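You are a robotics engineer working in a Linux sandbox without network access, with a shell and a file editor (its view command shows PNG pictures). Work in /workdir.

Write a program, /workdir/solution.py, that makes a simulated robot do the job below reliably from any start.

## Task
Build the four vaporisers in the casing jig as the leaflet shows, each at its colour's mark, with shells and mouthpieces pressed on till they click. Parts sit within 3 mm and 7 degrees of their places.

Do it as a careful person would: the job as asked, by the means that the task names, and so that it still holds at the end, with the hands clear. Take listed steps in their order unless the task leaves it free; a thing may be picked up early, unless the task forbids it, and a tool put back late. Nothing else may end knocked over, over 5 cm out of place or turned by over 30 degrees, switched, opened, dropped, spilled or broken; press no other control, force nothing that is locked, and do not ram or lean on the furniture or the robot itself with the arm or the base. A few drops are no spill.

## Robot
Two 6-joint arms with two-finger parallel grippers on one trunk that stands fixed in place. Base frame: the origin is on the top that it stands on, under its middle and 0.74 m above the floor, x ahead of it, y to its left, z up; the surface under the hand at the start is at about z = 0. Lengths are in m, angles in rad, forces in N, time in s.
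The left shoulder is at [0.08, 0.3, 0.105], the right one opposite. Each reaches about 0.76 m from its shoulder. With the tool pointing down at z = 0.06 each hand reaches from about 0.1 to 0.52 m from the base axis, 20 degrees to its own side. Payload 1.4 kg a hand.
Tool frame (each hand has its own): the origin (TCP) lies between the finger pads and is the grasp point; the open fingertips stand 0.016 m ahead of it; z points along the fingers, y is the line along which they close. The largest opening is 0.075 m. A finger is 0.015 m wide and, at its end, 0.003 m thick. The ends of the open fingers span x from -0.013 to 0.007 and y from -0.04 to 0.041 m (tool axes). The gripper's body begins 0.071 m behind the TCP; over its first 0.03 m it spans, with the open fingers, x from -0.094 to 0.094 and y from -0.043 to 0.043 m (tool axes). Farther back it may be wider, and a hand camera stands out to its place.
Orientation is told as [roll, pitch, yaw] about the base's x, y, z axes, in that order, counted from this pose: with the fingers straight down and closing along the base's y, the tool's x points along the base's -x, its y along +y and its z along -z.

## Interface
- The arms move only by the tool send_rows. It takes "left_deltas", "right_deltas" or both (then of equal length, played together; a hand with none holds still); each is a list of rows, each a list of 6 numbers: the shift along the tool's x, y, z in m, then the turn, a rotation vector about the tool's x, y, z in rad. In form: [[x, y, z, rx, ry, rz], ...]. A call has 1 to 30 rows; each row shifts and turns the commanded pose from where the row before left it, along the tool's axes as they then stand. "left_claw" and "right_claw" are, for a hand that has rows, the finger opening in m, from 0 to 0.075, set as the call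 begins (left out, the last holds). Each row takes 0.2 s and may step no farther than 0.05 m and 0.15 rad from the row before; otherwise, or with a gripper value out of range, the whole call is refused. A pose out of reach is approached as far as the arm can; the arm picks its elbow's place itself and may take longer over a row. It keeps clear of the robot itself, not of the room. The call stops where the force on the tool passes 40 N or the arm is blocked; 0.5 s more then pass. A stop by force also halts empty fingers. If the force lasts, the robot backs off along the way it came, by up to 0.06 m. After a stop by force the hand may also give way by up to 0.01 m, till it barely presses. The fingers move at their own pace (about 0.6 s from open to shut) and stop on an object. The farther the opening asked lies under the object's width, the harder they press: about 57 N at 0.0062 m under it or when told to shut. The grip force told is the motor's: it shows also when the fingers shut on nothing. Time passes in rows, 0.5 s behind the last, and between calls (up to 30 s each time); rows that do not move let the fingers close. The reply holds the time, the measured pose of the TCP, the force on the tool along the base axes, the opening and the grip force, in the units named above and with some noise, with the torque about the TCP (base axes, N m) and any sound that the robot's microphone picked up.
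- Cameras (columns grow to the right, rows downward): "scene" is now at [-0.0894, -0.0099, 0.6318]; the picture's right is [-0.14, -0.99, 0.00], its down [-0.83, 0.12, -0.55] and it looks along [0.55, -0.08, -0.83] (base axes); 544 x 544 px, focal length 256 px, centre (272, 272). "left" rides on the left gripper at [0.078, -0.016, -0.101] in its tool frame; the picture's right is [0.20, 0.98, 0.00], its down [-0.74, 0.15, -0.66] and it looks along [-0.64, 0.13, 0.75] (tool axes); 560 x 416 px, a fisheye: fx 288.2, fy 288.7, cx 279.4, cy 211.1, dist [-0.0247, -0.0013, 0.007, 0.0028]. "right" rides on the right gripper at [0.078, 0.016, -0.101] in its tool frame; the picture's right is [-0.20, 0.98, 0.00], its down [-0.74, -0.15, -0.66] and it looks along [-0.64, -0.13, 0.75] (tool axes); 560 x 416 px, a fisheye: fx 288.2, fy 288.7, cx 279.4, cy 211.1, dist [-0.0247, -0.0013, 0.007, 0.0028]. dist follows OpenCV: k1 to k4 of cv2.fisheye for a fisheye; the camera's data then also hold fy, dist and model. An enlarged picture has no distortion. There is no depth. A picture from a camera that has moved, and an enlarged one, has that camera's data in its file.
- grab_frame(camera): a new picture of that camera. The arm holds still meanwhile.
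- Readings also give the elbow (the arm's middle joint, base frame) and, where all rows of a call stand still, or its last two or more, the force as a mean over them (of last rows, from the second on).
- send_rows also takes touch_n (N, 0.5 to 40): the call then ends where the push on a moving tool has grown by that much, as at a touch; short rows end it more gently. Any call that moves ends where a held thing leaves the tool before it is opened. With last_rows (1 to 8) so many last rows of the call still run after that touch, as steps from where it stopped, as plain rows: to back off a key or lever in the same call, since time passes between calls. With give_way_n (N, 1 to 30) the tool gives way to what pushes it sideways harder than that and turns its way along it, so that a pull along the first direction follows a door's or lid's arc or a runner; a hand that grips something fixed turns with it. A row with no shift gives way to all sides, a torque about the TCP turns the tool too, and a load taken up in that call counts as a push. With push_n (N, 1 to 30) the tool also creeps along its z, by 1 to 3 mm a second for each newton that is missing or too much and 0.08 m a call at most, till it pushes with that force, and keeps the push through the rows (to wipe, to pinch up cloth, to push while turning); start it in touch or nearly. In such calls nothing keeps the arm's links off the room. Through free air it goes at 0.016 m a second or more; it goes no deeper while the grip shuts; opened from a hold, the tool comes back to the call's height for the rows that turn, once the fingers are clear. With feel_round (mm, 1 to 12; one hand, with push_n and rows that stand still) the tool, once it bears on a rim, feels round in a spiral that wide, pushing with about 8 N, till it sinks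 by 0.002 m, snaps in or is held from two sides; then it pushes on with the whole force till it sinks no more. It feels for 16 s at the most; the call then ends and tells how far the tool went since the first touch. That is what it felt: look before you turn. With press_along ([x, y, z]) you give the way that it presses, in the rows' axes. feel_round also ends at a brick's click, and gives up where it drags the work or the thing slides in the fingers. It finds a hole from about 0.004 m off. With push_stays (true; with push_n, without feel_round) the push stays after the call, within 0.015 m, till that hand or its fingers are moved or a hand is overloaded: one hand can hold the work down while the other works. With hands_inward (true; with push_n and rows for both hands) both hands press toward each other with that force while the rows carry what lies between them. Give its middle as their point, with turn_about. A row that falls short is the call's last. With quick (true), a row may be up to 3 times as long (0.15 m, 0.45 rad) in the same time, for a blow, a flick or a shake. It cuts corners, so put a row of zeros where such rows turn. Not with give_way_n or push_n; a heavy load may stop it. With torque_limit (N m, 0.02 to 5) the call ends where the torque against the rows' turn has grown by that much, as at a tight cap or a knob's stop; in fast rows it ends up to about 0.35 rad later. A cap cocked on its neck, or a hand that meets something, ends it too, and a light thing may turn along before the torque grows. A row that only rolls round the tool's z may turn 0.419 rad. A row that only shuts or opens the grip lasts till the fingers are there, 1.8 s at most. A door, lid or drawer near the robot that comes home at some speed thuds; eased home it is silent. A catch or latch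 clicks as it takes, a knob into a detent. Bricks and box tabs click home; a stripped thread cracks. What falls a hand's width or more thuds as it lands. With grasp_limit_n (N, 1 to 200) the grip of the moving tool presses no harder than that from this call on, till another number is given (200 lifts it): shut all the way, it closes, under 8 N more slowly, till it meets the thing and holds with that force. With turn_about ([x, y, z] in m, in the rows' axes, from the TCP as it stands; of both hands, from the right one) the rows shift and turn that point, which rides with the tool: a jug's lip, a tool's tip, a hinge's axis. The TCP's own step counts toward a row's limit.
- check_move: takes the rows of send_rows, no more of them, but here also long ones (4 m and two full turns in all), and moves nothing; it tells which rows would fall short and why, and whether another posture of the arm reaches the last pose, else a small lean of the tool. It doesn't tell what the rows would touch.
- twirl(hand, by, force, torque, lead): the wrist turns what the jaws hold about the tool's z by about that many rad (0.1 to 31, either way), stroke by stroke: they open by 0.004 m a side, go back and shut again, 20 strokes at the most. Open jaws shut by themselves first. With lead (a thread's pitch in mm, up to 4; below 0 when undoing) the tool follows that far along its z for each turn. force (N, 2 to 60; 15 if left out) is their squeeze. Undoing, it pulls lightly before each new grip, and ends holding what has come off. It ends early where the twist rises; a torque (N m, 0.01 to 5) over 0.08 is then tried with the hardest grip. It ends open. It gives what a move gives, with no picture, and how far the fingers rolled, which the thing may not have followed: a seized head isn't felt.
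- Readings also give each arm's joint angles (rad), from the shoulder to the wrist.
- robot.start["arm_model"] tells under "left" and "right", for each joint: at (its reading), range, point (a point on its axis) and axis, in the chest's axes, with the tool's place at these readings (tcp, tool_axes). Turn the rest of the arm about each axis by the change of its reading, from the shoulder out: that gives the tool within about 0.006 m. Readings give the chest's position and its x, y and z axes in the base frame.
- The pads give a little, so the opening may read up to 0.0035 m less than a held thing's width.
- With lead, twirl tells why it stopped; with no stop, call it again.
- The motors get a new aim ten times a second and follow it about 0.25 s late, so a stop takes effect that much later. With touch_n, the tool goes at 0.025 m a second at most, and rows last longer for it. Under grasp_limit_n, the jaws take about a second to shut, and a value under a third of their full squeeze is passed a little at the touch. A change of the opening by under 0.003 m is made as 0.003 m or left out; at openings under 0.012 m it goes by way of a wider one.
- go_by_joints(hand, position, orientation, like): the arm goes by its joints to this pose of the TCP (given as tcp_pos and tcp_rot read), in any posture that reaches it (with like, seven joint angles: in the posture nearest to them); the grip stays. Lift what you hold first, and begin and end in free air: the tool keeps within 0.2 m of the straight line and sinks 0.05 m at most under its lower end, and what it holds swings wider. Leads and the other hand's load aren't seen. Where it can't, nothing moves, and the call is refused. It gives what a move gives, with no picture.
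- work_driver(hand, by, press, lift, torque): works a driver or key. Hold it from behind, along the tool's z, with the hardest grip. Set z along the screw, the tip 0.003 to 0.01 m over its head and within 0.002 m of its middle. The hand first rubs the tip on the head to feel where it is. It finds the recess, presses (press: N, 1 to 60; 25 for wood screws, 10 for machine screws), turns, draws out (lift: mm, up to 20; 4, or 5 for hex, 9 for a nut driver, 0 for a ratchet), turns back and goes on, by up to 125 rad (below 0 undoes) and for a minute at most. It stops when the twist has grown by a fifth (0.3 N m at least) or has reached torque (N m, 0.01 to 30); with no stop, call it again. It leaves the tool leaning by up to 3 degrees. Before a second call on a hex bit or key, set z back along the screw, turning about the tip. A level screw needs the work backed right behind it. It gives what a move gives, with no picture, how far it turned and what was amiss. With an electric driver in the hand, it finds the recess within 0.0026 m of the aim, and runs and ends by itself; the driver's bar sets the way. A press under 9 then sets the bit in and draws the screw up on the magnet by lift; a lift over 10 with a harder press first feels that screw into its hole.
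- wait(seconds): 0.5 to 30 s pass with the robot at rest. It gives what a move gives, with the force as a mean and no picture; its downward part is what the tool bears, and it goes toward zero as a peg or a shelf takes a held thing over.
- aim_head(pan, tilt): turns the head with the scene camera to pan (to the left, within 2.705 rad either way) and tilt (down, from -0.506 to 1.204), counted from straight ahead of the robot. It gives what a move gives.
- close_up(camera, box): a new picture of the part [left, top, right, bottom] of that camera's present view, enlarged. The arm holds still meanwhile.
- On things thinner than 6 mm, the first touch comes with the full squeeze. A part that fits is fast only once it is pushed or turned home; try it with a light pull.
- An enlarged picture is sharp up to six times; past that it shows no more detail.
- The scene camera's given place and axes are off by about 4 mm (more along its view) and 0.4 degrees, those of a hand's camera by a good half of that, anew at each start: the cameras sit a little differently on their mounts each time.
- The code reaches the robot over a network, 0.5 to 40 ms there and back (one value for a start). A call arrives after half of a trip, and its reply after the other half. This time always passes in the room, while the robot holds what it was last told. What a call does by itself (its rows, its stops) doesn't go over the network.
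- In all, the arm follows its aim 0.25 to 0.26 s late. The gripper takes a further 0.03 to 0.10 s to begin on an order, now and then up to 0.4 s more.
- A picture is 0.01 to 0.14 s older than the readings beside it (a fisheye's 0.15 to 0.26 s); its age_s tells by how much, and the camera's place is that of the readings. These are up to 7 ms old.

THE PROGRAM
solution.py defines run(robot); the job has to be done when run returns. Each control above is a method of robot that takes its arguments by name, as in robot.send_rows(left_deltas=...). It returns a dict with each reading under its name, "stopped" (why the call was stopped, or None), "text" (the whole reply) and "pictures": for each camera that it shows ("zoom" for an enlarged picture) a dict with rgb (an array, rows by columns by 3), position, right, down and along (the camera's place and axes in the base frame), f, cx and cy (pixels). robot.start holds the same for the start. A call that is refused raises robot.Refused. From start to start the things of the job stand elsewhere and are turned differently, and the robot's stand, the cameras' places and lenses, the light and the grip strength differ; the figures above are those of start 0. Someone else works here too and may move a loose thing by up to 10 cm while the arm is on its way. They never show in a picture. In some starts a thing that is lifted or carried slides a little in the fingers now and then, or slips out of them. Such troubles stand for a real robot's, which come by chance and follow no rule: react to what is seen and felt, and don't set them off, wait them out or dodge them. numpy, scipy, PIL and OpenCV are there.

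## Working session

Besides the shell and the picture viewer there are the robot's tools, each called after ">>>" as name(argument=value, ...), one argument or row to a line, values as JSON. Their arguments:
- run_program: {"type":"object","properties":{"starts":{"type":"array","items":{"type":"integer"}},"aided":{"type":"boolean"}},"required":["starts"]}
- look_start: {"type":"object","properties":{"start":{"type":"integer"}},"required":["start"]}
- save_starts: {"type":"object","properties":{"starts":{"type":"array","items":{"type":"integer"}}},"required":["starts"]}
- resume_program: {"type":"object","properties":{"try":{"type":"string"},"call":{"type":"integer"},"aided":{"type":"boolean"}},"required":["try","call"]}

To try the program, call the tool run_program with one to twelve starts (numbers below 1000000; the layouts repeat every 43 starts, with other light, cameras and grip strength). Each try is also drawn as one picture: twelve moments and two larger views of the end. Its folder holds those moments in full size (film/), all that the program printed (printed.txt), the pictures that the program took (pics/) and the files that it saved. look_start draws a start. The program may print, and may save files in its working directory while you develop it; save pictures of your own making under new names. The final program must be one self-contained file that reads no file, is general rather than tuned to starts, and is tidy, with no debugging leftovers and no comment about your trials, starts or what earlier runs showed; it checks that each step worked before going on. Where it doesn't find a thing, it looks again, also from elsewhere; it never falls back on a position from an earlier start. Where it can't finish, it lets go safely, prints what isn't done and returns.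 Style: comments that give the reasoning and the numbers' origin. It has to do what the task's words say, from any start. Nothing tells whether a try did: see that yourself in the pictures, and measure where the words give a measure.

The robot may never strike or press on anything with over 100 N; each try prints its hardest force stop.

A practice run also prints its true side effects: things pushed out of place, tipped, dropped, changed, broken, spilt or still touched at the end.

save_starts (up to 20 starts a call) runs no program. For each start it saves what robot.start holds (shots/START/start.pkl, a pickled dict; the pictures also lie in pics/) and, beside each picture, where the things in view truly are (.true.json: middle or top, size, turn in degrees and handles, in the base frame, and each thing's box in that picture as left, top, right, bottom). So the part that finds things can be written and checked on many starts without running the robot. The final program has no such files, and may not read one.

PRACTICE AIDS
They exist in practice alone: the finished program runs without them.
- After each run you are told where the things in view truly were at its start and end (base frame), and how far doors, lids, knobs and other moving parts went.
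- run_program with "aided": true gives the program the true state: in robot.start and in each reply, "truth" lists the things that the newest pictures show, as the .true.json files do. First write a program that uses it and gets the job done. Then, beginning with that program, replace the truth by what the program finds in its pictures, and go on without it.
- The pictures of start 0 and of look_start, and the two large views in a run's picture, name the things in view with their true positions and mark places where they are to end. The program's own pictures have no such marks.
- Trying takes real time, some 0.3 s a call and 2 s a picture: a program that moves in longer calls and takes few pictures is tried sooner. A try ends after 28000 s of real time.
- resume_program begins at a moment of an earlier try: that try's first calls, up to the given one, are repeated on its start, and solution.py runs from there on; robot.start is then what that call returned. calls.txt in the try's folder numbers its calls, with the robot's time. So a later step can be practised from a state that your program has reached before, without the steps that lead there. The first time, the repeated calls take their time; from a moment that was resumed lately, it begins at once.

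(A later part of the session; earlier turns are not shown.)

```bash
cd /workdir && cat src/h_bench.py
```

```text
from g_plan import *  # DEV


# ---------------------------------------------------------------------------
# The bench: what stands where, as the cameras last saw it.
# ---------------------------------------------------------------------------
NARROW = 14 * MM  # fingers this close hide little from their camera
HIGH = 95 * MM  # over a core that was not seen, even one that stands on the jig


class Nest:
    """A place in the jig, and the parts built in it so far."""

    def __init__(self, jig, k, colour):
        self.T, self.colour, self.parts = jig.T @ shift((k - 1.5) * PITCH * MM, 0, PLATE * MM), colour, []
        self.doubtful, self.troubles = False, 0

    @property
    def kind(self):
        """What goes in next; None when it is complete."""
        return STEPS[len(self.parts)] if len(self.parts) < len(STEPS) else None

    def takes(self, part):
        return part.kind is self.kind and part.paint in (self.colour, WHITE)

    def seats(self, kind):
        """The ways round that a part may sit, over the cap as that lies."""
        T = self.under(self.parts[0].T if self.parts else self.T, self.T) @ shift(z=kind.level)
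        return [T, T @ HALF_TURN][:1 + kind.symmetric]

    def under(self, T, like):
        """The upright pose on the plate under pose T, the same way round as pose `like`."""
        M = inv(self.T) @ T
        yaw = wrap(np.arctan2(M[1, 0], M[0, 0]), np.pi) + np.pi * (like[:3, 0] @ self.T[:3, 0] < 0)
        return self.T @ pose(rz(yaw), (*M[:2, 3], 0))

    def begun(self, part):
        """The seat of a part that is already on its way there, and needs only a push."""
        for seat in self.seats(part.kind) if part.kind.clicks else ():
            height = np.clip(part.T[2, 3] - seat[2, 3], 0, part.kind.lips[0] - 2 * MM)
            if within(shift(z=height) @ seat, part.T, (0, 0, 0), 4 * MM, 7):
                return seat
        return None


class Bench:
    def __init__(self, robot):
        self.robot, self.rng = robot, np.random.default_rng(0)
        self.arms = [Arm(robot, hand) for hand in ("left", "right")]
        self.parts, self.nests = new_parts(), []
        self.jig, self.furniture = None, []
        self.base = [Thing("pole", POLE_FOOT, shift(5 * MM))] + [
            Thing("plate", ARM_PLATE, shift(*arm.read_foot[:2, 3])) for arm in self.arms]
        self.out = None  # the arm that is not parked
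        self.misread = []  # what the scene camera took for a part, and a hand's camera did not

    def things(self, without=None):
        """All that stands on the bench."""
        held = [arm.held for arm in self.arms]
        return [t for t in self.base + self.furniture + self.parts
                if t.T is not None and t is not without and t not in held]

    def near(self, point, without=None):
        return [t for t in self.things(without) if t.shape.radius < 0.2 and norm(t.middle - point) < t.shape.radius + 0.12]

    def loose(self):
        """The parts that are not built in, and whose places are known."""
        built = [part for nest in self.nests for part in nest.parts]
        return [part for part in self.parts if part.T is not None and part not in built]

    def missing(self):
        return [part for part in self.parts if part.T is None]

    def distrust(self, part, reading):
        """From now on, only a hand's camera is believed about a part at that place."""
        self.misread.append(Thing(part.name, part.shape, reading.T))
        part.lose(reading.middle)

    def space(self, arm, floor=0.0):
        return Space(arm, self.arms[arm is self.arms[0]], self.things(), floor)

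    # -- Getting about ----------------------------------------------------------

    def travel(self, arm, Q, opening=None, floor=0.0, then=()):
        """Takes an arm to a posture through free air, after parking the other. It sets out only if
        the robot would go on from there to the postures `then`, too."""
        if self.out not in (None, arm):
            self.park()
        self.out = arm
        load = (arm.load, arm.in_hand) if arm.held else None
        width = arm.read("gripper_width") if opening is None else max(opening, arm.opening)
        space = self.space(arm, floor)
        try:
            for _ in range(6):
                path = space.route(arm.posture, Q, width, load, self.rng)
                if not arm.refuses(path, then):
                    break
                if arm.from_barred(np.array([Q, *then])).min() < 5 * MM:
                    raise Barred(f"the {arm.hand} arm would meet the robot itself")
        except Trouble:
            if space.room(arm.posture, width, load) < 5 * MM:  # hemmed in: straight up is the way out
                arm.line(shift(z=40 * MM) @ arm.tool @ shift(z=-15 * MM), step=8 * MM, rest=1)
            raise
        if load:  # DEV
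            dev.say("   carry", len(path), "rows, top %.0f" % (link_frames(arm.foot, path)[-1][:, 2, 3].max() / MM))  # DEV
        arm.follow(path, opening)

    def go(self, arm, *stops, opening=None):
        """Travels to the first of the poses that the tool has to reach."""
        Q = joints_for(arm.foot, np.array(stops))
        if np.isnan(Q).any():
            raise Trouble(f"the {arm.hand} arm is too short")
        self.travel(arm, Q[0], opening, then=Q[1:])

    def park(self):
        if self.out:
            self.travel(self.out, PARKED)
            self.out = None

    def unfold(self):
        """From the start, both hands go straight up and back; nothing has been seen yet."""
        for arm in self.arms:
            if self.jig is None and norm((arm.posture - PARKED) * REACH) > 0.05:
                arm.learn_mount()
                Q = np.linspace(arm.posture, PARKED, 40)
                arm.follow(self.space(arm).timed(Q, np.full(len(Q), FAR)), 40 * MM)

    # -- The scene camera -------------------------------------------------------

    def overview(self, pan=0.0, tilt=1.05):
        """One sharp picture of the bench, put together from enlarged tiles; None without a jig in it."""
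        self.robot.aim_head(pan=pan, tilt=tilt)
        frame = self.robot.grab_frame(camera="scene")["pictures"]["scene"]
        gains = white_balance(frame["rgb"][200:350, 200:350])
        coarse = View(frame, gains)
        jig = self.jig.T if self.jig else find_jig(coarse)
        if jig is None:
            return None
        corners = [(x, jig[1, 3] + y, 0) for x in (-0.05, 0.62) for y in (-0.5, 0.42)]
        uv = np.clip(coarse.pixels(np.array(corners)), 0, coarse.size - 1)
        low, high = uv.min(0) - (0, 12), uv.max(0)
        f = 1000  # gives about 1.3 px per mm at the bench
        zoom, tile = f / frame["f"], coarse.size[0] * frame["f"] / f
        centre = (np.array([frame["cx"], frame["cy"]]) - low) * zoom
        size = tuple(int(n) for n in (high - low) * zoom)
        image, tiles = np.zeros((size[1], size[0], 3), np.uint8), [frame]
        counts = np.ceil((high - low) / (0.98 * tile)).astype(int)
        for u, v in itertools.product(*(np.linspace(a, max(a, b - tile), n) for a, b, n in zip(low, high, counts))):
            u, v = np.clip((u, v), 0, coarse.size - tile)
            box = [float(x) for x in (u, v, u + tile, v + tile)]
            tiles.append(self.robot.close_up(camera="scene", box=box)["pictures"]["zoom"])
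        for picture in tiles:
            k = f / picture["f"]
            M = np.c_[k * np.eye(2), centre - 0.5 - k * (np.array([picture["cx"], picture["cy"]]) - 0.5)]
            cv2.warpAffine(picture["rgb"], M, size, image, cv2.INTER_LINEAR, cv2.BORDER_TRANSPARENT)
        view = View(dict(frame, rgb=image, f=f, cx=centre[0], cy=centre[1]), gains)
        # The jig lies level on the bench, which tells how the camera truly sits.
        prior = spread([6, 6, 12], 0.4, view.C[:3, :3]) + spread(0, [0, 0, 3])
        fit = locate(view, JIG, jig, prior, [part for part in self.parts if part.T is not None], 8 * MM)
        dev.say("jig support", fit.support)  # DEV
        if fit.support < 0.4:
            return None
        if self.jig is None:
            P, ray = fit.world[:3, 3], fit.world[:3, 3] - view.C[:3, 3]
            self.jig = Thing("jig", JIG, pose(rz(np.arctan2(fit.world[1, 0], fit.world[0, 0])), P - ray * P[2] / ray[2]))
            self.nests = [Nest(self.jig, k, colour) for k, colour in enumerate(COLOURS)]
        view.C = self.jig.T @ inv(fit.T)
        return view

    def furnish(self, view):
        """Rack, leaflet and the next station's lid are sought where the station's plan has them,
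        counted from the jig; the walls belong to the bench that the jig is screwed to."""
        self.furniture = [self.jig]
        for name, shape, place, play in (("rack", RACK, (0, 0.114), 15), ("leaflet", LEAFLET, (0, 0.218), 15),
                                         ("lid", LID, (-0.42, 0.045), 8)):
            fit = locate(view, shape, self.jig.T @ shift(*place), spread([play, play, 0.5], [0.1, 0.1, 3]), slack=2 * play * MM)
            dev.say(name, fit.support, dev.six(gap(self.jig.T @ shift(*place), fit.world)))  # DEV
            self.furniture.append(Thing(name, shape, fit.world))
        for size, place in (((100, 1400), (0.572, 0)), ((2000, 100), (0, 0.462)), ((420, 420), (-0.7, 0.18))):
            height = 900 if 100 in size else 150
            self.furniture.append(Thing("wall", Shape([block(MIXED, 0, height, *size)], spacing=1), self.jig.T @ shift(*place)))

    def zone(self, P, margin=0.0):
        """Whether a part of this job can be at P: between lid and wall, and not behind the leaflet."""
        x, y, _ = apply(inv(self.jig.T), P)
        return (-0.37 + margin < x < 0.52 - margin and y + margin < (0.225 if abs(x) < 0.21 + margin else 0.4)
                and P[0] > -0.08 + margin)

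    def robot_screens(self):
        """The robot as it hides the bench from a camera."""
        screens = [self.base[0]]
        for arm in self.arms:
            screens.append(Thing("foot", ARM_FOOT, shift(*arm.read_foot[:2, 3])))
            screens.append(Thing("upper arm", UPPER_ARM, link_frames(arm.foot, arm.posture)[1]))
        return screens

    def gone(self, view, screens, part):
        """Whether a view shows that a part is not where it was thought."""
        others = self.near(part.middle, part) + screens
        corners = apply(part.T, part.shape.corners)
        if in_sight(view, view.C, corners[corners[:, 2] > part.middle[2]], others).mean() < 0.7:
            return False
        fit = locate(view, part.shape, part.T, spread(2.5, 2), others, 6 * MM, fine=False)
        if fit.support < 0.6:  # DEV
            dev.say("   doubt", part.name, "%.2f" % fit.support, fit.count, dev.six(gap(part.T, fit.world)))  # DEV
        return fit.support < 0.45 or not within(part.T, fit.world, part.shape.centre, 7 * MM, 12)

    def search(self, view, screens, distance, parts, askew=False):
        """Seeks missing parts in a view. Returns the places of the paint that is still unexplained."""
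        search = Search(view, self.furniture[:3] + self.base[1:], screens, self.zone, distance, askew)
        for part in search.run(parts, [part for part in self.parts if part.T is not None]):
            part.clicked = False
            dev.say("found", part.name, (part.middle * 1e3).round(), "tilt", round(np.arccos(part.T[2, 2]) / DEG), "askew" * askew)  # DEV
        gain = search.gains()
        return [P for paint in {part.paint for part in parts if part.T is None} for _, _, P in search.patches(gain, paint)]

    def survey(self):
        """Checks the whole bench with the scene camera. Returns the view and what hides things in it."""
        self.park()
        views = (self.overview(*aim) for aim in ((0, 1.05), (-0.3, 0.95), (0.3, 0.95)))
        view = next((view for view in views if view is not None), None)
        if view is None:
            raise Trouble("the jig is not to be seen")
        self.furnish(view)
        screens = self.robot_screens()
        for part in [part for part in self.loose() if self.gone(view, screens, part)]:
            part.lose()
        for nest in self.nests:  # while the top part is in its place, so are those under it
            top = [part for part in nest.parts if part.kind is not SEAL][-1:]
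            nest.doubtful |= any(self.gone(view, screens, part) for part in top)
        return view, screens

    # -- The hand cameras -------------------------------------------------------

    def calibrate(self, arm):
        """Shows the arm the jig from the postures that teach it most."""
        space = self.space(arm, HIGH)
        choices = np.vstack([space.vantages(self.jig.T[:3, 3], (0.22, far), self.rng)[:40] for far in (0.29, 0.4)])
        good, mounted = 0, 0

        def worth(Q):
            read = arm.as_read(Q)
            slopes = arm.slopes(lambda errors: inv(arm.camera(errors, read)) @ self.jig.T)
            far = norm(arm.camera(None, read)[:3, 3] - self.jig.T[:3, 3]) / 0.25
            return (np.linalg.slogdet(slopes @ arm.doubt @ slopes.T + arm.REST * far ** 2)[1] - 12 * np.log(far)
                    - 2 * norm((Q - arm.posture) * REACH))

        for _ in range(min(10, len(choices))):
            best = np.argmax([worth(Q) for Q in choices])
            self.travel(arm, choices[best], NARROW if mounted else 40 * MM, HIGH)
            choices = np.delete(choices, best, 0)
            if mounted < 2:
                mounted += arm.learn_mount()
            view = arm.look(apply(self.jig.T, JIG.corners) if good else None, 20 * MM)
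            before = arm.camera()  # DEV
            fit = arm.find(view, JIG, self.jig.T, np.zeros((6, 6)), self.things(self.jig), trust=0.55)
            dev.fit(view, fit, "calibrate")  # DEV
            dev.say("   surprise %.1f" % fit.surprise, dev.six(gap(before, arm.camera())), "left", dev.six(gap(self.jig.T, fit.world)))  # DEV
            good += fit.support > 0.55 and fit.surprise < 5
            if good == 5:
                break
        dev.say(arm.hand, dev.six(arm.errors[:6]), arm.errors[6:16] / DEG, dev.six(arm.errors[16:]))  # DEV
        if good < 3:
            raise Trouble(f"the {arm.hand} hand's camera does not find the jig")
        arm.calibrated = True

    def go_and_see(self, point, distances, points, weights, things, floor=0.0):
        """Takes a hand's camera to where it sees most of the weighted points past the things.
        Returns that arm, or None if neither has a view of the point."""
        options = []
        for arm in self.arms:
            for Q in self.space(arm, floor).vantages(point, distances, self.rng)[:16]:
                tool = link_frames(arm.foot, Q)[-1]
                seen = in_sight(arm.lens, tool @ arm.mount, points, things + [Thing("fingers", fingers_shape(NARROW), tool)])
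                options.append((weights[seen].sum() * (1 if arm is self.out else 0.9), arm, Q))
        if not options:
            return None
        _, arm, Q = max(options, key=lambda option: option[0])
        self.travel(arm, Q, NARROW, floor)
        return arm

    def scout(self, view, screens, hints, looks):
        """Seeks the missing parts with the hands' cameras: where there are hints of them, such as
        unexplained paint, where they were last seen, and where the scene camera's view could not see."""
        cells = np.array([(x, y, 10 * MM) for x in np.arange(-0.06, 0.62, 0.02) for y in np.arange(-0.85, 0.85, 0.02)
                          if self.zone((x, y, 0)) and np.hypot(x - 0.06, abs(y) - 0.3) < 0.7])
        cells[room_among(self.furniture[:2], np.c_[cells, np.zeros(len(cells))]) < 20 * MM, 2] = 25 * MM
        free = room_among(self.things() + screens, np.c_[cells, np.zeros(len(cells))]) > 0
        blur = np.exp(-0.5 * (cdist(cells, cells) / 0.04) ** 2)

        def around(P, radius):
            return 0.0 if P is None else np.exp(-0.5 * (np.linalg.norm((cells - P)[:, :2], axis=1) / radius) ** 2)

        # Things are seldom put down level with the arms' feet or behind them.
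        hidden = np.where(in_sight(view, view.C, cells, self.things() + screens), 0.05, 1.0) \
            * (0.15 + ramp(cells[:, 0], -0.02, 0.08))
        for _ in range(looks):
            missing = self.missing()
            if not missing:
                return
            hinted = sum(8 * around(P, 0.02) for P in hints)
            weights = free * sum(part.unseen * (hidden * (1 + 5 * around(part.last_seen, 0.12))
                                                + 3 * around(part.last_seen, 0.04) + hinted) for part in missing)
            point = cells[(blur @ weights).argmax()]
            close, fade = around(point, 0.11) > 0.6, 1 - 0.6 * around(point, 0.04)
            for part in missing:
                part.unseen = part.unseen * fade
            arm = self.go_and_see(point, (0.21, 0.3), cells[close], weights[close],
                                  self.things() + self.robot_screens()[1::2], HIGH)
            if arm is None:
                continue
            view, screens = arm.look(cells[close], 15 * MM), self.robot_screens() + arm.screens()
            for part in self.loose():
                if norm(part.middle - point) < 0.11 and self.gone(view, screens, part):
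                    part.lose()
            for askew in (False, True):
                patches = self.search(view, screens, norm(point - view.C[:3, 3]), self.missing(), askew)
            hints = hints + [P for P in patches if all(norm(P - Q) > 0.03 for Q in hints)]
            seen = close & in_sight(view, view.C, cells, self.things() + screens, 30)
            for part in missing:
                part.unseen = part.unseen * np.where(seen, 0.15, 1)
            dev.scene(view, self.parts, screens)  # DEV
```

```bash
cd /workdir && cat src/j_job.py src/devlog.py
```

```text
from i_hands import *  # DEV


# ---------------------------------------------------------------------------
# The job: what to do next, and what to do when that goes wrong.
# ---------------------------------------------------------------------------
class Job(Hands):
    TRIES = 12  # so many troubles with one nest, and it is left as it is
    PATIENCE = 40  # the same for the whole job
    ROUNDS = 400  # a job without troubles takes about 70

    def __init__(self, robot):
        super().__init__(robot)
        self.move, self.nest = None, None  # the move under way, and the nest that it is made for
        self.checked = None  # the step at which stock was last taken; None after a trouble
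        self.fumbles = 0  # troubles with the part that is now in the hand

    def step(self):
        """The first of the leaflet's steps that is not done, and the nests that still need it."""
        nests = [nest for nest in self.nests if nest.kind and nest.troubles < self.TRIES]
        nests = [nest for nest in nests if nest in dev.choose(self)]  # DEV
        step = min((len(nest.parts) for nest in nests), default=len(STEPS))
        return step, [nest for nest in nests if len(nest.parts) == step]

    def take_stock(self):
        """Finds out anew where everything is."""
        view, screens = self.survey()
        for nest in self.nests:
            if nest.doubtful or any(nest.takes(part) and part.last_seen is not None
                                    and norm((part.last_seen - nest.T[:3, 3])[:2]) < 0.04 for part in self.missing()):
                self.inspect(nest)
        sought = self.missing()
        patches = self.search(view, screens, 0.75, sought)
        for part in sought:
            if part.T is not None and any(t.shape is part.shape and norm(t.middle - part.middle) < 10 * MM for t in self.misread):
                patches.append(part.middle)
                part.T = None
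        dev.scene(view, self.parts, screens)  # DEV
        for arm in self.arms:
            if not arm.calibrated:
                self.calibrate(arm)
        step, nests = self.step()
        needed = any(nest.takes(part) for nest in nests for part in self.missing())
        if self.missing():
            self.scout(view, screens, patches, 10 if needed else 5 * bool(nests))
        self.checked = step
        dev.checkpoint("stock", self)  # DEV

    def planner(self, part):
        return Planner(self.arms, self.things(), part, self.zone, self.move)

    def in_the_way(self, nest, part):
        """Whether another loose part is where this one has to come down."""
        seat, kind = nest.seats(part.kind)[0], part.kind
        points = np.vstack([apply(shift(z=z) @ seat, part.shape.points[::5]) for z in np.linspace(0, kind.rise + HOVER, 5)])
        others = [other for other in self.loose() if other is not part]
        return room_among(others, np.c_[points, np.zeros(len(points))]).min() < 2 * MM

    def seats_for(self, part):
        return next(nest for nest in self.nests if part.paint in (nest.colour, WHITE)).seats(part.kind)

    def choose(self, nests):
        """The best move for one of these nests. Where there is none, one that makes room."""
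        options, crowded = [], []
        for nest in nests:
            for part in [part for part in self.loose() if nest.takes(part)]:
                planner, seat = self.planner(part), nest.begun(part)
                if seat is not None:
                    move = planner.straight_in(planner.builds([seat]))
                    move.begun = True
                else:
                    move = Move() if self.in_the_way(nest, part) else planner.to_seat(nest.seats(part.kind))
                if np.isfinite(move.cost):
                    options.append((move.cost + 0.3 * (move.arm is not self.out), move, nest))
                else:
                    crowded.append((nest, part, nest.T[:3, 3] if planner.can_pick() else part.middle))
            if options and not nest.kind.coloured:  # any of the like parts will do for any nest
                break
        if options:
            return min(options, key=lambda option: option[0])[1:]
        for reach in (0.06, 0.11):
            for nest, part, spot in crowded:
                for other in sorted(self.loose(), key=lambda other: norm((other.middle - spot)[:2])):
                    if other is not part and norm((other.middle - spot)[:2]) < reach + other.shape.radius:
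                        move = self.planner(other).aside(self.seats_for(other), [part.middle, nest.T[:3, 3]])
                        if np.isfinite(move.cost):
                            return move, nest
        for nest in nests:
            nest.troubles += 3
        for _, part, _ in crowded:
            self.distrust(part, part)
        raise Trouble(f"no {nests[0].kind.name} that is still needed can be {'gripped' if crowded else 'found'}")

    def deliver(self):
        """Brings the held part to where it was meant for. If it has slid, that is planned anew;
        after a trouble it is set down, so that stock can be taken."""
        arm, part, nest = self.move.arm, self.move.part, self.nest
        if self.fumbles > 3:
            return self.abandon(arm)
        if self.fumbles or self.shifted(self.move):
            planner, move = self.planner(part), Move()
            if nest.takes(part) and not self.fumbles and not self.in_the_way(nest, part):
                move = planner.to_seat(nest.seats(part.kind))
            if np.isinf(move.cost):
                move = planner.aside(self.seats_for(part), [nest.T[:3, 3]])
            # Failing all else, it goes back to where it was taken from.
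            self.move = move if np.isfinite(move.cost) else Move(0, planner, arm, -1, part.T, 3 * MM, part.T)
            dev.move(self.move, "REPLAN")  # DEV
        if self.move.rest is None:
            self.build_in(self.move, nest)
        else:
            self.set_down(self.move)

    def advance(self):
        """Does the next thing that there is to do; False when nothing is left."""
        if self.out and self.out.held:
            self.deliver()
            return True
        self.unfold()
        self.move, self.nest, self.fumbles = None, None, 0
        step, nests = self.step()
        if step != self.checked:
            self.take_stock()
        elif nests:
            self.move, self.nest = self.choose(nests)
            dev.move(self.move, "MOVE")  # DEV
            self.take(self.move)
        else:
            return False
        return True

    def work(self):
        troubles = 0
        for _ in range(self.ROUNDS):
            try:
                if troubles > self.PATIENCE or not self.advance():
                    return
            except (Trouble, self.robot.Refused, ValueError, cv2.error) as trouble:
                dev.trouble(trouble, self)  # DEV
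                print(f"Looking again: {trouble}.")
                troubles, self.checked = troubles + 1, None
                if self.move:
                    self.fumbles += 1
                    self.nest.troubles += 1
                    ways = [self.move.G, HALF_TURN @ self.move.G][:1 + self.move.part.kind.symmetric]
                    self.move.part.failed += [(self.move.arm, G) for G in ways]

    def close(self):
        """Leaves the hands empty and clear, and tells what is not done."""
        for _ in range(3):
            try:
                if self.out and self.out.held:
                    self.abandon(self.out)
                self.park()
            except (Trouble, self.robot.Refused) as trouble:
                print(f"While parking: {trouble}.")
        undone = [f"{COLOURS[nest.colour]} from its {nest.kind.name} on" for nest in self.nests if nest.kind]
        if not self.nests:
            print("Not done: the jig was not found.")
        else:
            print(f"Not done: {'; '.join(undone)}." if undone else "All four vaporisers are built.")


def run(robot):
    job = Job(robot)
    job.work()
    job.close()
"""Development logging; not part of the solution."""
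import os, pickle, time, re, sys, io
import numpy as np, cv2
np.set_printoptions(precision=2, suppress=True, linewidth=200)
ON=False; n=0; clock=0.0; T0=time.time(); file=None; CFG={}; calls=0; ROBOT=None
class OverTime(BaseException): pass
class Proxy:
    def __init__(s,robot): s._r=robot; s.start=robot.start; s.Refused=robot.Refused
    def __getattr__(s,name):
        f=getattr(s._r,name)
        def call(**k):
            global calls,clock
            if time.time()-T0>CFG['LIMIT']: raise OverTime()
            r=f(**k); calls+=1; clock=r.get('clock',clock); s.last=r
            return r
        return call
def begin(robot):
    global ON,file,ROBOT
    ON=True; file=open('dev.txt','w'); os.makedirs('fits',exist_ok=True)
    exec(open('/workdir/dev/cfg.py').read(),CFG); ROBOT=Proxy(robot); return ROBOT
def say(*a):
    if ON: print('%4.0f %4.0f'%(clock,time.time()-T0),*a,file=file,flush=True)
def reply(arm):
    for l in arm.reply['text'].split('\n'):
        if not re.match(r'(left|right)[_ ](tcp|ft|mean|gripper|grasp|joint|elbow)|clock|chest|head|stops so far',l): say('   !',l[:260])
    if ON: pickle.dump((calls,arm.hand,arm.aim,{k:v for k,v in arm.reply.items() if k not in('pictures','truth')}),open('replies.pkl','ab'))
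def six(d): return '(%s)mm (%s)deg'%(' '.join('%.1f'%(x*1e3) for x in d[:3]),' '.join('%.1f'%np.degrees(x) for x in d[3:]))
def registry():
    import c_parts as c
    R={k:getattr(c,k) for k in dir(c) if isinstance(getattr(c,k),(c.Shape,c.Kind))}
    for k,kind in list(R.items()):
        if isinstance(kind,c.Kind): R.update({f'{k}.{p}':s for p,s in kind.shapes.items()})
    return R
def _view(pic,gains,C):
    from d_view import View
    return View(pic,gains,C)
def dump(obj,path):
    import c_parts as c, d_view
    names={id(v):k for k,v in registry().items()}
    class P(pickle.Pickler):
        def persistent_id(s,o):
            if id(o) in names: return names[id(o)]
            if isinstance(o,Proxy): return 'ROBOT'
            if isinstance(o,c.Shape) and hasattr(o,'opening'): return 'fingers %r'%o.opening
        def reducer_override(s,o):
            if isinstance(o,d_view.View): return _view,(*o.made_of,o.C)
            if isinstance(o,d_view.Outline): return int,()
            return NotImplemented
    with open(path,'wb') as f: P(f).dump(obj)
def load(path):
    import c_parts as c
    R=registry()
    class U(pickle.Unpickler):
        def persistent_load(s,k): return ROBOT if k=='ROBOT' else c.fingers_shape(float(k.split()[1].replace('np.float64(','').strip(')'))) if k.startswith('fingers') else R[k]
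    return U(open(path,'rb')).load()
def checkpoint(tag,*state):
    if ON and CFG.get('CHECK',1) and ROBOT is not None: dump(state,'ck%04d.pkl'%calls); say('   CK',calls,tag)
def resume():
    global calls
    calls=int(re.search(r'ck(\d+)',CFG['RESUME']).group(1)); return load('/workdir/runs/'+CFG['RESUME'])
def picture(view): return np.ascontiguousarray(np.clip(view.image*125,0,255).astype('u1')[...,::-1])
def overlay(im,fits):
    for f in fits:
        if hasattr(f,'outline') and f.count:
            f.outline.move(f.T)
            for (u,v),m,g in zip(f.outline.uv,f.miss,f.found):
                cv2.circle(im,(int(u*16),int(v*16)),14,(255,0,255) if g>.5 and abs(m)<2 else (0,255,255),-1,cv2.LINE_AA,4)
    return im
def fit(view,fits,tag):
    global n
    if not ON: return
    fits=fits if isinstance(fits,(list,tuple)) else [fits]
    im=overlay(picture(view),fits)
    n+=1; cv2.putText(im,'%d %s %.0fs'%(n,tag,clock),(4,16),0,0.5,(255,255,255),1,cv2.LINE_AA)
    cv2.imwrite('fits/%03d.jpg'%n,im,[1,88])
    dump((tag,view,fits),'fits/%03d.pkl'%n)
    say('   #%d'%n,tag,' '.join('sup %.2f n %d'%(f.support,f.count) for f in fits))
def scene(view,parts,*more):
    if not ON: return
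    global n
    from d_view import Outline,inv
    im=picture(view)
    for p in parts:
        if p.T is not None:
            for u,v in Outline(view,p.shape,inv(view.C)@p.T,most=60).uv: cv2.circle(im,(int(u*16),int(v*16)),14,(255,0,255),-1,cv2.LINE_AA,4)
    n+=1; cv2.imwrite('fits/%03d.jpg'%n,im,[1,88]); dump(('scene',view,parts,*more),'fits/%03d.pkl'%n)
    say('   #%d scene; missing'%n,[p.name for p in parts if p.T is None])
def start_number(): return int(re.search(r'start(\d+)',os.getcwd()).group(1))
def choose(job): return [job.nests[k] for k in CFG.get('NESTS',{}).get(start_number(),range(4))]
def truth(name=''):
    """aided runs: what the newest pictures show"""
    return [(t['name'],t['centre'],t.get('tilt'),t.get('yaw')) for t in ROBOT.last.get('truth') or [] if name in t['name']][:2]
def own(A,B):
    """B seen from A, in A's axes"""
    from a_geom import gap,turn6
    return six(turn6(A[:3,:3].T)@gap(A,B))
def move(m,tag):
    say(tag,m.part.name,m.arm.hand,"cost %.1f width %.0f height %.0f lean %.0f"%(m.cost,m.width*1e3,m.height*1e3,np.degrees(np.arccos(np.clip(-m.G[2,2],-1,1)))),"final" if m.rest is None else "via tilt %.0f at %s"%(np.degrees(np.arccos(np.clip(m.target[2,2],-1,1))),(m.rest[:2,3]*1e3).round()))
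def trouble(t,job):
    import traceback
    say('TROUBLE',t)
    if type(t).__name__!='Trouble': say(traceback.format_exc())
def versus(arm,tag):
    """aided: the held part as reckoned, and truly"""
    from a_geom import apply
    if arm.held.kind.name not in CFG.get('VERSUS',()): return
    T=arm.tool@arm.in_hand; c=apply(T,arm.held.shape.centre); v=arm.look(apply(T,arm.held.shape.corners),0.02); fit(v,[],tag)
    t=min(ROBOT.last.get('truth') or [],key=lambda t:np.linalg.norm(np.array(t['centre'])-c),default=None)
    if t: say('   versus',tag,(c*1e3).round(1),'tilt %.1f'%np.degrees(np.arccos(T[2,2])),'true',t['centre'],t.get('tilt'))
```

```bash
cd /workdir && cat src/c_parts.py; python3 dev/fits.py 028 16 3,18,19,20,21,22 -c 3 -s 600 2>&1 | tail -3; cat dev/fits.py
```

```text
from b_shape import *  # DEV

# ---------------------------------------------------------------------------
# The things of the job. Sizes are in mm, measured from their outlines in enlarged pictures.
# A part's origin is the middle of its underside as built, z up, x along its length.
# ---------------------------------------------------------------------------
BODY = (38, 24, 9)  # length, width and corner radius of cap, shell and mouthpiece
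BORE = (33.9, 19.8, 7)  # the shell's inside
SPIGOT = (33.6, 19.5, 6.7)  # what cap and mouthpiece push into the shell
BOSS = (16, 9.6, 2.9)  # on top of the seal
LENGTH, BAND = 73.2, 64.5  # of the shell, and the middle of its white band


def inset(outline, by):
    return tuple(size - k * by for size, k in zip(outline, (2, 2, 1)))


def cap_shape(paint):
    return Shape([Piece(paint, ring(0, *inset(BODY, 0.7)), ring(0.6, *BODY), ring(9.9, *BODY)),
                  Piece(paint, ring(9.9, *SPIGOT), ring(15.9, *SPIGOT), ring(17.4, *inset(SPIGOT, 1))),
                  hollow(paint, 17.4, 29, 14, 1.8, deep=1.4)])


def shell_shape(paint):
    return Shape([block(paint, 0, BAND - 2.6, *BODY), block(WHITE, BAND - 2.6, BAND + 2.6, *BODY),
                  block(paint, BAND + 2.6, LENGTH, *BODY),
                  hollow(paint, LENGTH, *BORE, deep=0.8), hollow(paint, 0, *BORE, facing=-1, deep=0.8)])


@functools.lru_cache
def open_shell(paint):
    """The shell as a tube, through whose mouth the seal can be seen."""
    rings = [ring(z, *outline)[np.arange(28) % 7 % 2 == 0] for z in (0, LENGTH) for outline in (BODY, BORE)]
    return Shape([Piece(paint, *(r[[k - 1, k]] for r in rings), rough=True) for k in range(16)], spacing=1)


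def mouthpiece_shape(paint):
    root, tip = (23.6, 11.1, 5), (22.8, 10.5, 5)
    return Shape([Piece(paint, ring(0, *inset(SPIGOT, 1.1)), ring(1.1, *SPIGOT), ring(5, *SPIGOT)),
                  Piece(paint, ring(5, *BODY), ring(12.7, *BODY), ring(19.3, *root)),
                  Piece(paint, ring(19.3, *root), ring(30.1, *tip), ring(31.5, *inset(tip, 1.4))),
                  hollow(paint, 0, 26, 13, 4, facing=-1), hollow(BLACK, 31.5, 8.1, 2.8, 1.3)])


def core_shape(_):
    """Battery towards -x, circuit board towards +x, pad and pin on top. The cell between
    battery and pad mirrors whatever is near, so it has no paint."""
    pad, battery = (31.5, 18.4, 8), (21.3, 13.1, 1.6)
    return Shape([Piece(WHITE, ring(38, *pad), ring(69.6, *pad), ring(70.5, *inset(pad, 0.9))),
                  Piece(BLUE, ring(3.4, *inset(battery, 1), x=-1.7), ring(4.4, *battery, x=-1.7),
                        ring(20.5, *battery, x=-1.7), ring(21.5, *inset(battery, 1), x=-1.7)),
                  filler(21.5, 38, 21.8, 13, 6, x=-1.1), block(BLACK, 0, 38, 1, 12.1, x=12.2),
                  block(WHITE, 70.5, 80, 2.3, 2.3, 1.1), hollow(WHITE, 70.5, 9.2, 9.2, 4.5)])


def seal_shape(_):
    return Shape([block(WHITE, 0, 2.9, 32.2, 18.4, 6.8),
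                  Piece(WHITE, ring(2.9, *BOSS), ring(13.1, *BOSS), ring(13.6, *inset(BOSS, 0.5))),
                  hollow(BLACK, 13.6, 3.4, 3.4, 1.65)], spacing=1.5 * MM)


@functools.lru_cache
def squeezed_seal(axis, width):
    """A seal that is gripped by its boss gives all over, by as much as the boss does."""
    scale = np.where(np.arange(3) == axis, min(width / MM / BOSS[axis], 1), 1)
    return Shape([piece.scaled(scale) for piece in seal_shape(WHITE).pieces], spacing=1.5 * MM)


PITCH = 62  # from nest to nest
PLATE = 6  # the jig's top
NEST = 5.9  # a nest's rim over the plate


def jig_shape():
    """x runs from the red to the purple nest, y away from the marks; z = 0 is the bench.
    The plate's sides mirror the mat, so only its top has edges."""
    pieces = [block(WHITE, PLATE - 0.1, PLATE, 263.2, 71.5, y=-6.05), filler(0, PLATE - 0.1, 263.2, 71.5, y=-6.05)]
    for k, colour in enumerate(COLOURS):
        x = (k - 1.5) * PITCH
        pieces += [block(BLACK, PLATE, PLATE + NEST, 52.1, 38.05, 4.3, x=x),
                   filler(PLATE + NEST, PLATE + NEST + 0.05, 41, 27, 10, x=x),
                   block(colour, PLATE - 0.1, PLATE + 0.05, 36, 12.9, x=x, y=-30.5)]
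    return Shape(pieces, spacing=3 * MM)


JIG = jig_shape()

# Sections through a finger: z, x from, x to, inner and outer face counted from the opening.
FINGER = [(16, -7.2, 5.5, -0.1, 2.8), (-11.1, -30.9, 5.2, 0.85, 7.9), (-46, -62.3, 4.9, 3.0, 22.8),
          (-56, -94, 4.9, 3.5, 26), (-75, -94, 4.9, 3.5, 26)]


def fingers_shape(opening):
    """The gripper as its own camera sees it, in the tool's frame."""
    pieces = [filler(-100, -71, 112, 90, x=-38)]
    for side in (1, -1):
        cuts = [np.array([(x, side * (opening / MM / 2 + y), z) for x in (x0, x1) for y in (y0, y1)]) * MM
                for z, x0, x1, y0, y1 in FINGER]
        pieces += [Piece(BLACK, *cuts[:2]), Piece(BLACK, *cuts[1:3]), Piece(MIXED, *cuts[2:], rough=True)]
    shape = Shape(pieces); shape.opening = float(opening); return shape  # DEV
    return Shape(pieces)


RACK = Shape([block(BLACK, 0, 4, 244, 40)]
             + [block(BLACK, 4, 20, 42, 28, 3, x=(k - 1.5) * PITCH) for k in range(4)], spacing=3 * MM)
LEAFLET = Shape([Piece(WHITE, ring(0, 424, 190, y=95), ring(258, 424, 4, y=152))], spacing=6 * MM)
LID_HANDLE = block(BLUE, 90, 111.3, 15.3, 55.2, 4)
LID = Shape([LID_HANDLE, filler(0, 92, 118, 200)], spacing=6 * MM)
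POLE_FOOT = Shape([block(MIXED, 0, 45, 110, 110, 54)], spacing=1)
ARM_FOOT = Shape([block(MIXED, 0, 135, 72, 72, 30, x=4)], spacing=1)
UPPER_ARM = Shape([block(MIXED, 10, 300, 80, 80, 15)], spacing=1)
ARM_PLATE = Shape([block(BLACK, 0, 3, 72, 204)], spacing=1)


class Kind:
    """A kind of part; heights are in mm, angles in degrees.

    level: the height of its underside over the jig's plate when it is built in.
    rise: how far over that it clears what it goes onto; lips: the heights at which it can catch on an edge.
    rests: the ways it may be found, as (turn from upright, how usual).
    downs: how else than upright it may be set down, as (tilt that it rests at, tilt that it is let go at, cost).
    lean: the most that the tool may lean to build it in; lever: how far beside it the wrist may then be.
    drop: it may be let fall from so far over its place. squeeze: the grip, in N.
    """

    def __init__(self, name, build, level, rise, lips, rests, downs, lean=31, lever=30, drop=0, squeeze=200, clicks=False):
        self.name, self.level, self.rise, self.lips = name, level * MM, rise * MM, np.array(lips) * MM
        self.coloured, self.symmetric = build not in (core_shape, seal_shape), build is not core_shape
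        self.shapes = {paint: build(paint) for paint in (COLOURS if self.coloured else [WHITE])}
        self.centre = next(iter(self.shapes.values())).centre
        self.rests = [(np.eye(3), 1.0)] + rests
        self.ways_down = [(np.eye(3), 0.0, 0.3 * (not self.symmetric))] + [
            (rx(sign * rest * DEG), sign * (tilt - rest) * DEG, cost) for rest, tilt, cost in downs for sign in (1, -1)]
        self.lean, self.lever, self.drop = lean * DEG, lever * MM, drop * MM
        self.squeeze, self.clicks = squeeze, clicks


def sides(turn, degrees, weight):
    return [(turn(sign * degrees * DEG), weight) for sign in (1, -1)]


# Near the bench the hand can swing through little more than 80 degrees, so a low part is
# turned up by letting it go on an edge: cap and seal fall upright from as far as 60 degrees.
FLAT_DOWNS = [(0, 15, 0.75), (0, 30, 1.5), (0, 45, 2.25)]
CAP = Kind("end cap", cap_shape, 0, NEST, [NEST], [(rx(np.pi), 0.5), (rx(90 * DEG), 0.4)],
           FLAT_DOWNS + [(90, 100, 2)], lean=50, lever=150, drop=4.5)
CORE = Kind("core", core_shape, 3, 14.4, [14.4], sides(rx, 86, 1) + sides(rx, 69, 0.9) + sides(ry, 86, 0.8)
            + sides(ry, 67, 0.9), [(86, 86, 0)], lean=60, lever=100)
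SHELL = Kind("shell", shell_shape, 10, 73, [63.5, 7.4], [(rx(90 * DEG), 1), (ry(90 * DEG), 0.5), (rx(np.pi), 0.6)],
             [(90, 90, 0)], clicks=True)
SEAL = Kind("top seal", seal_shape, 73.5, 9.7, [9.7], [(rx(np.pi), 0.4), (rx(110 * DEG), 0.5)],
            FLAT_DOWNS + [(110, 110, 2)], lever=150, drop=4.5, squeeze=10)
MOUTHPIECE = Kind("mouthpiece", mouthpiece_shape, 78.2, 8.9, [5], [(rx(111 * DEG), 1), (rx(np.pi), 0.4)],
                  [(0, 12, 0.6), (0, 24, 1.2), (111, 111, 0)], clicks=True)
STEPS = (CAP, CORE, SHELL, SEAL, MOUTHPIECE)  # the leaflet's order


class Thing:
    """Something on the bench, at pose T."""

    def __init__(self, name, shape, T):
        self.name, self.shape, self.T = name, shape, T

    @property
    def middle(self):
        return apply(self.T, self.shape.centre)


class Part(Thing):
    """A part of the job. T is None while it is not known where it is."""

    def __init__(self, kind, colour):
        self.kind, self.paint = kind, colour if kind.coloured else WHITE
        super().__init__(f"{COLOURS[colour]} {kind.name}" if kind.coloured else kind.name, kind.shapes[self.paint], None)
        self.doubt = None  # the covariance of T
        self.last_seen = None  # where it was when it was lost
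        self.unseen = 1.0  # for each cell of the bench, the odds that it was overlooked there since then
        self.failed = []  # the (arm, grip) pairs that went wrong
        self.clicked = False

    def lose(self, where=None):
        self.last_seen, self.T, self.unseen = self.middle if where is None else where, None, 1.0


def new_parts():
    return [Part(kind, colour) for kind in STEPS for colour in COLOURS]
    ims+=[cv2.imread(f'{d}/fits/{k:03d}.jpg') for k in range(int(lo),int(hi)+1)]
                                                             ~~~^^^^
ValueError: invalid literal for int() with base 10: '3,18,19,20,21,22'
import sys,glob; sys.path.insert(0,'/workdir/dev')
from viz import sheet,cv2
# fits.py run start n1 n2 ... [-c cols] [-s size]
a=sys.argv[1:]; cols=4; size=400
if '-c' in a: i=a.index('-c'); cols=int(a[i+1]); del a[i:i+2]
if '-s' in a: i=a.index('-s'); size=int(a[i+1]); del a[i:i+2]
d=f'/workdir/runs/{int(a[0]):03d}_start{a[1]}'; ims=[]
for t in a[2:]:
    if ':' in t: s,t=t.split(':'); d=f'/workdir/runs/{int(a[0]):03d}_start{s}'
    lo,hi=(t.split('-')*2)[:2] if '-' not in t else t.split('-')
    ims+=[cv2.imread(f'{d}/fits/{k:03d}.jpg') for k in range(int(lo),int(hi)+1)]
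sheet([i for i in ims if i is not None],cols,size=size)
```

```bash
cd /workdir && export OMP_NUM_THREADS=1 OPENBLAS_NUM_THREADS=1; python3 dev/fits.py 028 16 3 18-22 -c 3 -s 600 2>&1 | tail -3; cat dev/dettest.py; head -30 dev/scn.py; cat dev/why.py | head -20
```

```text
import sys; sys.path.insert(0,'/workdir/dev')
from scn import *
import kin
def arm_things(q=[0,-0.45,1.3,0.9,0,0]):
    out=[]
    for h in ('left','right'):
        k=kin.Kin(h); F=k.frames(np.array(q,float))
        out.append(Thing('base',Shape([block(MIXED,0,135,80,84,20,x=8)],spacing=1),shift(*k.base[:2],0)))
        out.append(Thing('upper',Shape([block(MIXED,10,300,85,85,15)],spacing=1),F[1]))
    out.append(Thing('pole',Shape([block(MIXED,0,40,108,108,53)],spacing=1),shift(0.004,0,0)))
    return out
def detect(s):
    v,J,F,L=scene(s); t0=time.time()
    flat=[Thing('jig',JIG,J),Thing('rack',RACK,locate(v,RACK,J@shift(0,0.114),spread([15,15,.5],[.1,.1,4]),slack=30*MM).world),
      Thing('leaflet',LEAFLET,J@shift(0,0.22))]+[Thing('plate',Shape([block(BLACK,0,3,72,204)],spacing=1),shift(0.06,y)) for y in (-.3,.3)]
    def zone(P):
        x,y,_=apply(inv(J),P); return -0.37<x<0.52 and y<(0.225 if abs(x)<0.21 else 0.4) and P[0]>-0.05
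    S=Search(v,flat,arm_things(),zone,0.75); parts=new_parts(); found=S.run(parts)
    return v,J,L,S,parts,time.time()-t0
if __name__=='__main__':
  out={}
  for s in [int(a) for a in sys.argv[1:]]:
    v,J,L,S,parts,dt=detect(s)
    truth={}
    for p in L:
        for o in p['truth'] or []: truth[tuple(o['centre'])]=o
    print('start',s,'found',sum(p.T is not None for p in parts),'truth',len(truth),'time %.1f'%dt,'missing',[p.name for p in parts if p.T is None])
    D=[];used=set()
    for c,o in truth.items():
        cand=[p for p in parts if p.T is not None and o['name'].endswith(p.name)]
        if not cand: print('   no',o['name'],c); continue
        p=min(cand,key=lambda p:norm(p.middle-c)); D.append((o,p,p.middle-c)); used.add(p)
    off=np.median([d[2] for d in D],0)
    for o,p,d in D:
        tilt=np.arccos(np.clip(p.T[2,2],-1,1))/DEG; yaw=np.arctan2(p.T[1,0],p.T[0,0])/DEG; dy=wrap(yaw-o['yaw'],180 if p.kind.symmetric else 360)
        if norm(d-off)>5*MM or abs(tilt-o['tilt'])>7 or abs(dy)>8: print('   ',o['name'],o['centre'],((d-off)/MM).round(1),'tilt',o['tilt'],round(tilt),'dyaw',round(dy))
    print('    off',(off/MM).round(1))
    im=show(v,[(p.shape,inv(v.C)@p.T) for p in parts if p.T is not None]); cv2.imwrite(f'/tmp/det{s}.png',im)
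    pickle.dump(dict(J=J,rack=S.flat[1].T,parts=[p.T for p in parts]),open(f'/tmp/lay{s}.pkl','wb'))
import sys; sys.path.insert(0,'/workdir/dev')
from mos import *
def scene(s):
    L=load(f'/workdir/runs/004_start{s}/log.pkl'); m,fr=mosaic(L)
    v=View(m,white_balance(fr['rgb'][200:350,200:350])); J=find_jig(v)
    R=v.C[:3,:3].T
    F=Fit(v,JIG,inv(v.C)@J,spread([6,6,12],0.4)+spread(0,[0,0,3],R),slack=8*MM)
    Jw=v.C@F.T; J=pose(rz(np.arctan2(Jw[1,0],Jw[0,0])),[Jw[0,3],Jw[1,3],0]); v.C=J@inv(F.T)
    return v,J,F,L
if __name__=='__main__':
  for s,pts in ((3,dict(lidbot=[(428,380),(517,380),(536,252)],leaf=[(634,211),(932,216)],leaf2=[(199,204),(495,206),(511,120)],wall=[(1110,125),(1300,440),(600,120)],rack=[(713,280),(885,281)],plate=[(461,507),(455,573),(260,570),(836,507),(843,574)],pole=[(596,593),(701,593),(648,540)])),
   (10,dict(lidbot=[(196,1078),(297,1078),(337,945)],leaf=[(466,898),(779,898)],leaf2=[(304,894),(340,803)],wall=[(972,796),(1120,1150)],rack=[(543,971),(732,959)],plate=[(455,1211),(448,1280),(853,1210)],pole=[(598,1303),(710,1303),(654,1245)])),
   (14,dict(lidbot=[(205,1773),(300,1774),(340,1660)],leaf=[(453,1617),(726,1618)],leaf2=[(310,1613),(346,1535)],wall=[(900,1533),(1070,2040)],rack=[(501,1683),(670,1683)],plate=[(474,1891),(468,1952),(822,1892)],pole=[(598,1970),(696,1970),(647,1922)]))):
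    v,J,F,L=scene(s); k=v.size[0]/1300; off={3:0,10:697,14:1394}[s]; print(s,'jig',J[:2,3],round(F.support,2))
    for n,P in pts.items():
        W=v.on_plane((np.array(P)-[0,off])*k,0); print('  ',n,((W-(J[:3,3] if n not in('plate','pole') else 0))[:,:2]*1000).round().tolist())
    top={3:[(407,339),(506,339),(522,208),(433,208)],10:[(155,1031),(267,1031),(303,897),(207,897)],14:[(163,1735),(266,1735),(303,1616),(215,1616)]}[s]
    for z in (0.09,0.1,0.11): print('   lidtop',z,((v.on_plane((np.array(top)-[0,off])*k,z)-J[:3,3])[:,:2]*1000).round().tolist())
"""why.py CK 'part name' [k]: the grips on a part, arm by arm"""
import sys,glob,time; sys.path[:0]=['/workdir/src','/workdir/dev']
import devlog as dev
from j_job import *
job=dev.load('/workdir/runs/'+sys.argv[1])[0]
for a in job.arms: a.barred=np.zeros((0,6))
part=[p for p in job.parts if p.name==sys.argv[2]][int(sys.argv[3]) if len(sys.argv)>3 else 0]
print(part.middle,'tilt',np.degrees(np.arccos(part.T[2,2])),'yaw',np.degrees(np.arctan2(part.T[1,0],part.T[0,0])))
t=time.time(); P=job.planner(part); G=P.grips; print(len(G.G),'grips %.1f s'%(time.time()-t))
for arm in job.arms:
    cost,spare=P.picks[arm]; print(arm.hand,np.isfinite(cost).sum())
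    for i in np.argsort(cost)[:6]:
        if np.isinf(cost[i]): break
        tool=part.T@G.G[i]; Q=joints_for(arm.foot,np.array([tool,tool@shift(z=-BACK),shift(z=LIFT)@tool]))
        hand=hand_balls(G.width[i]+2*spare[i],arm.side); B=arm_balls(arm.foot,Q,hand); S=P.spaces[arm]
        rooms={t.name:room_among([t],B[:,2:]).min() for t in P.things+FEET[:1]+FEET[1:]}; k=min(rooms,key=rooms.get)
        print('  %3d w%.0f h%.0f lean %3.0f cost %.1f strain %.1f'%(i,G.width[i]*1e3,G.height[i]*1e3,np.degrees(G.lean[i]),cost[i],arm.strain(Q).max()),Q[0].round(2),'%s %.0f'%(k,rooms[k]*1e3),'robot %.0f guard %.0f'%(S.from_robot(B).min()*1e3,S.from_robot(arm_balls(arm.read_foot,arm.as_read(Q),hand),5*MM).min()*1e3))
t=time.time(); m=P.to_seat(job.seats_for(part)); print('move %.1f'%m.cost,'%.1f s'%(time.time()-t), m.arm and (m.arm.hand,m.width,None if m.rest is None else m.rest[:3,3]))
```

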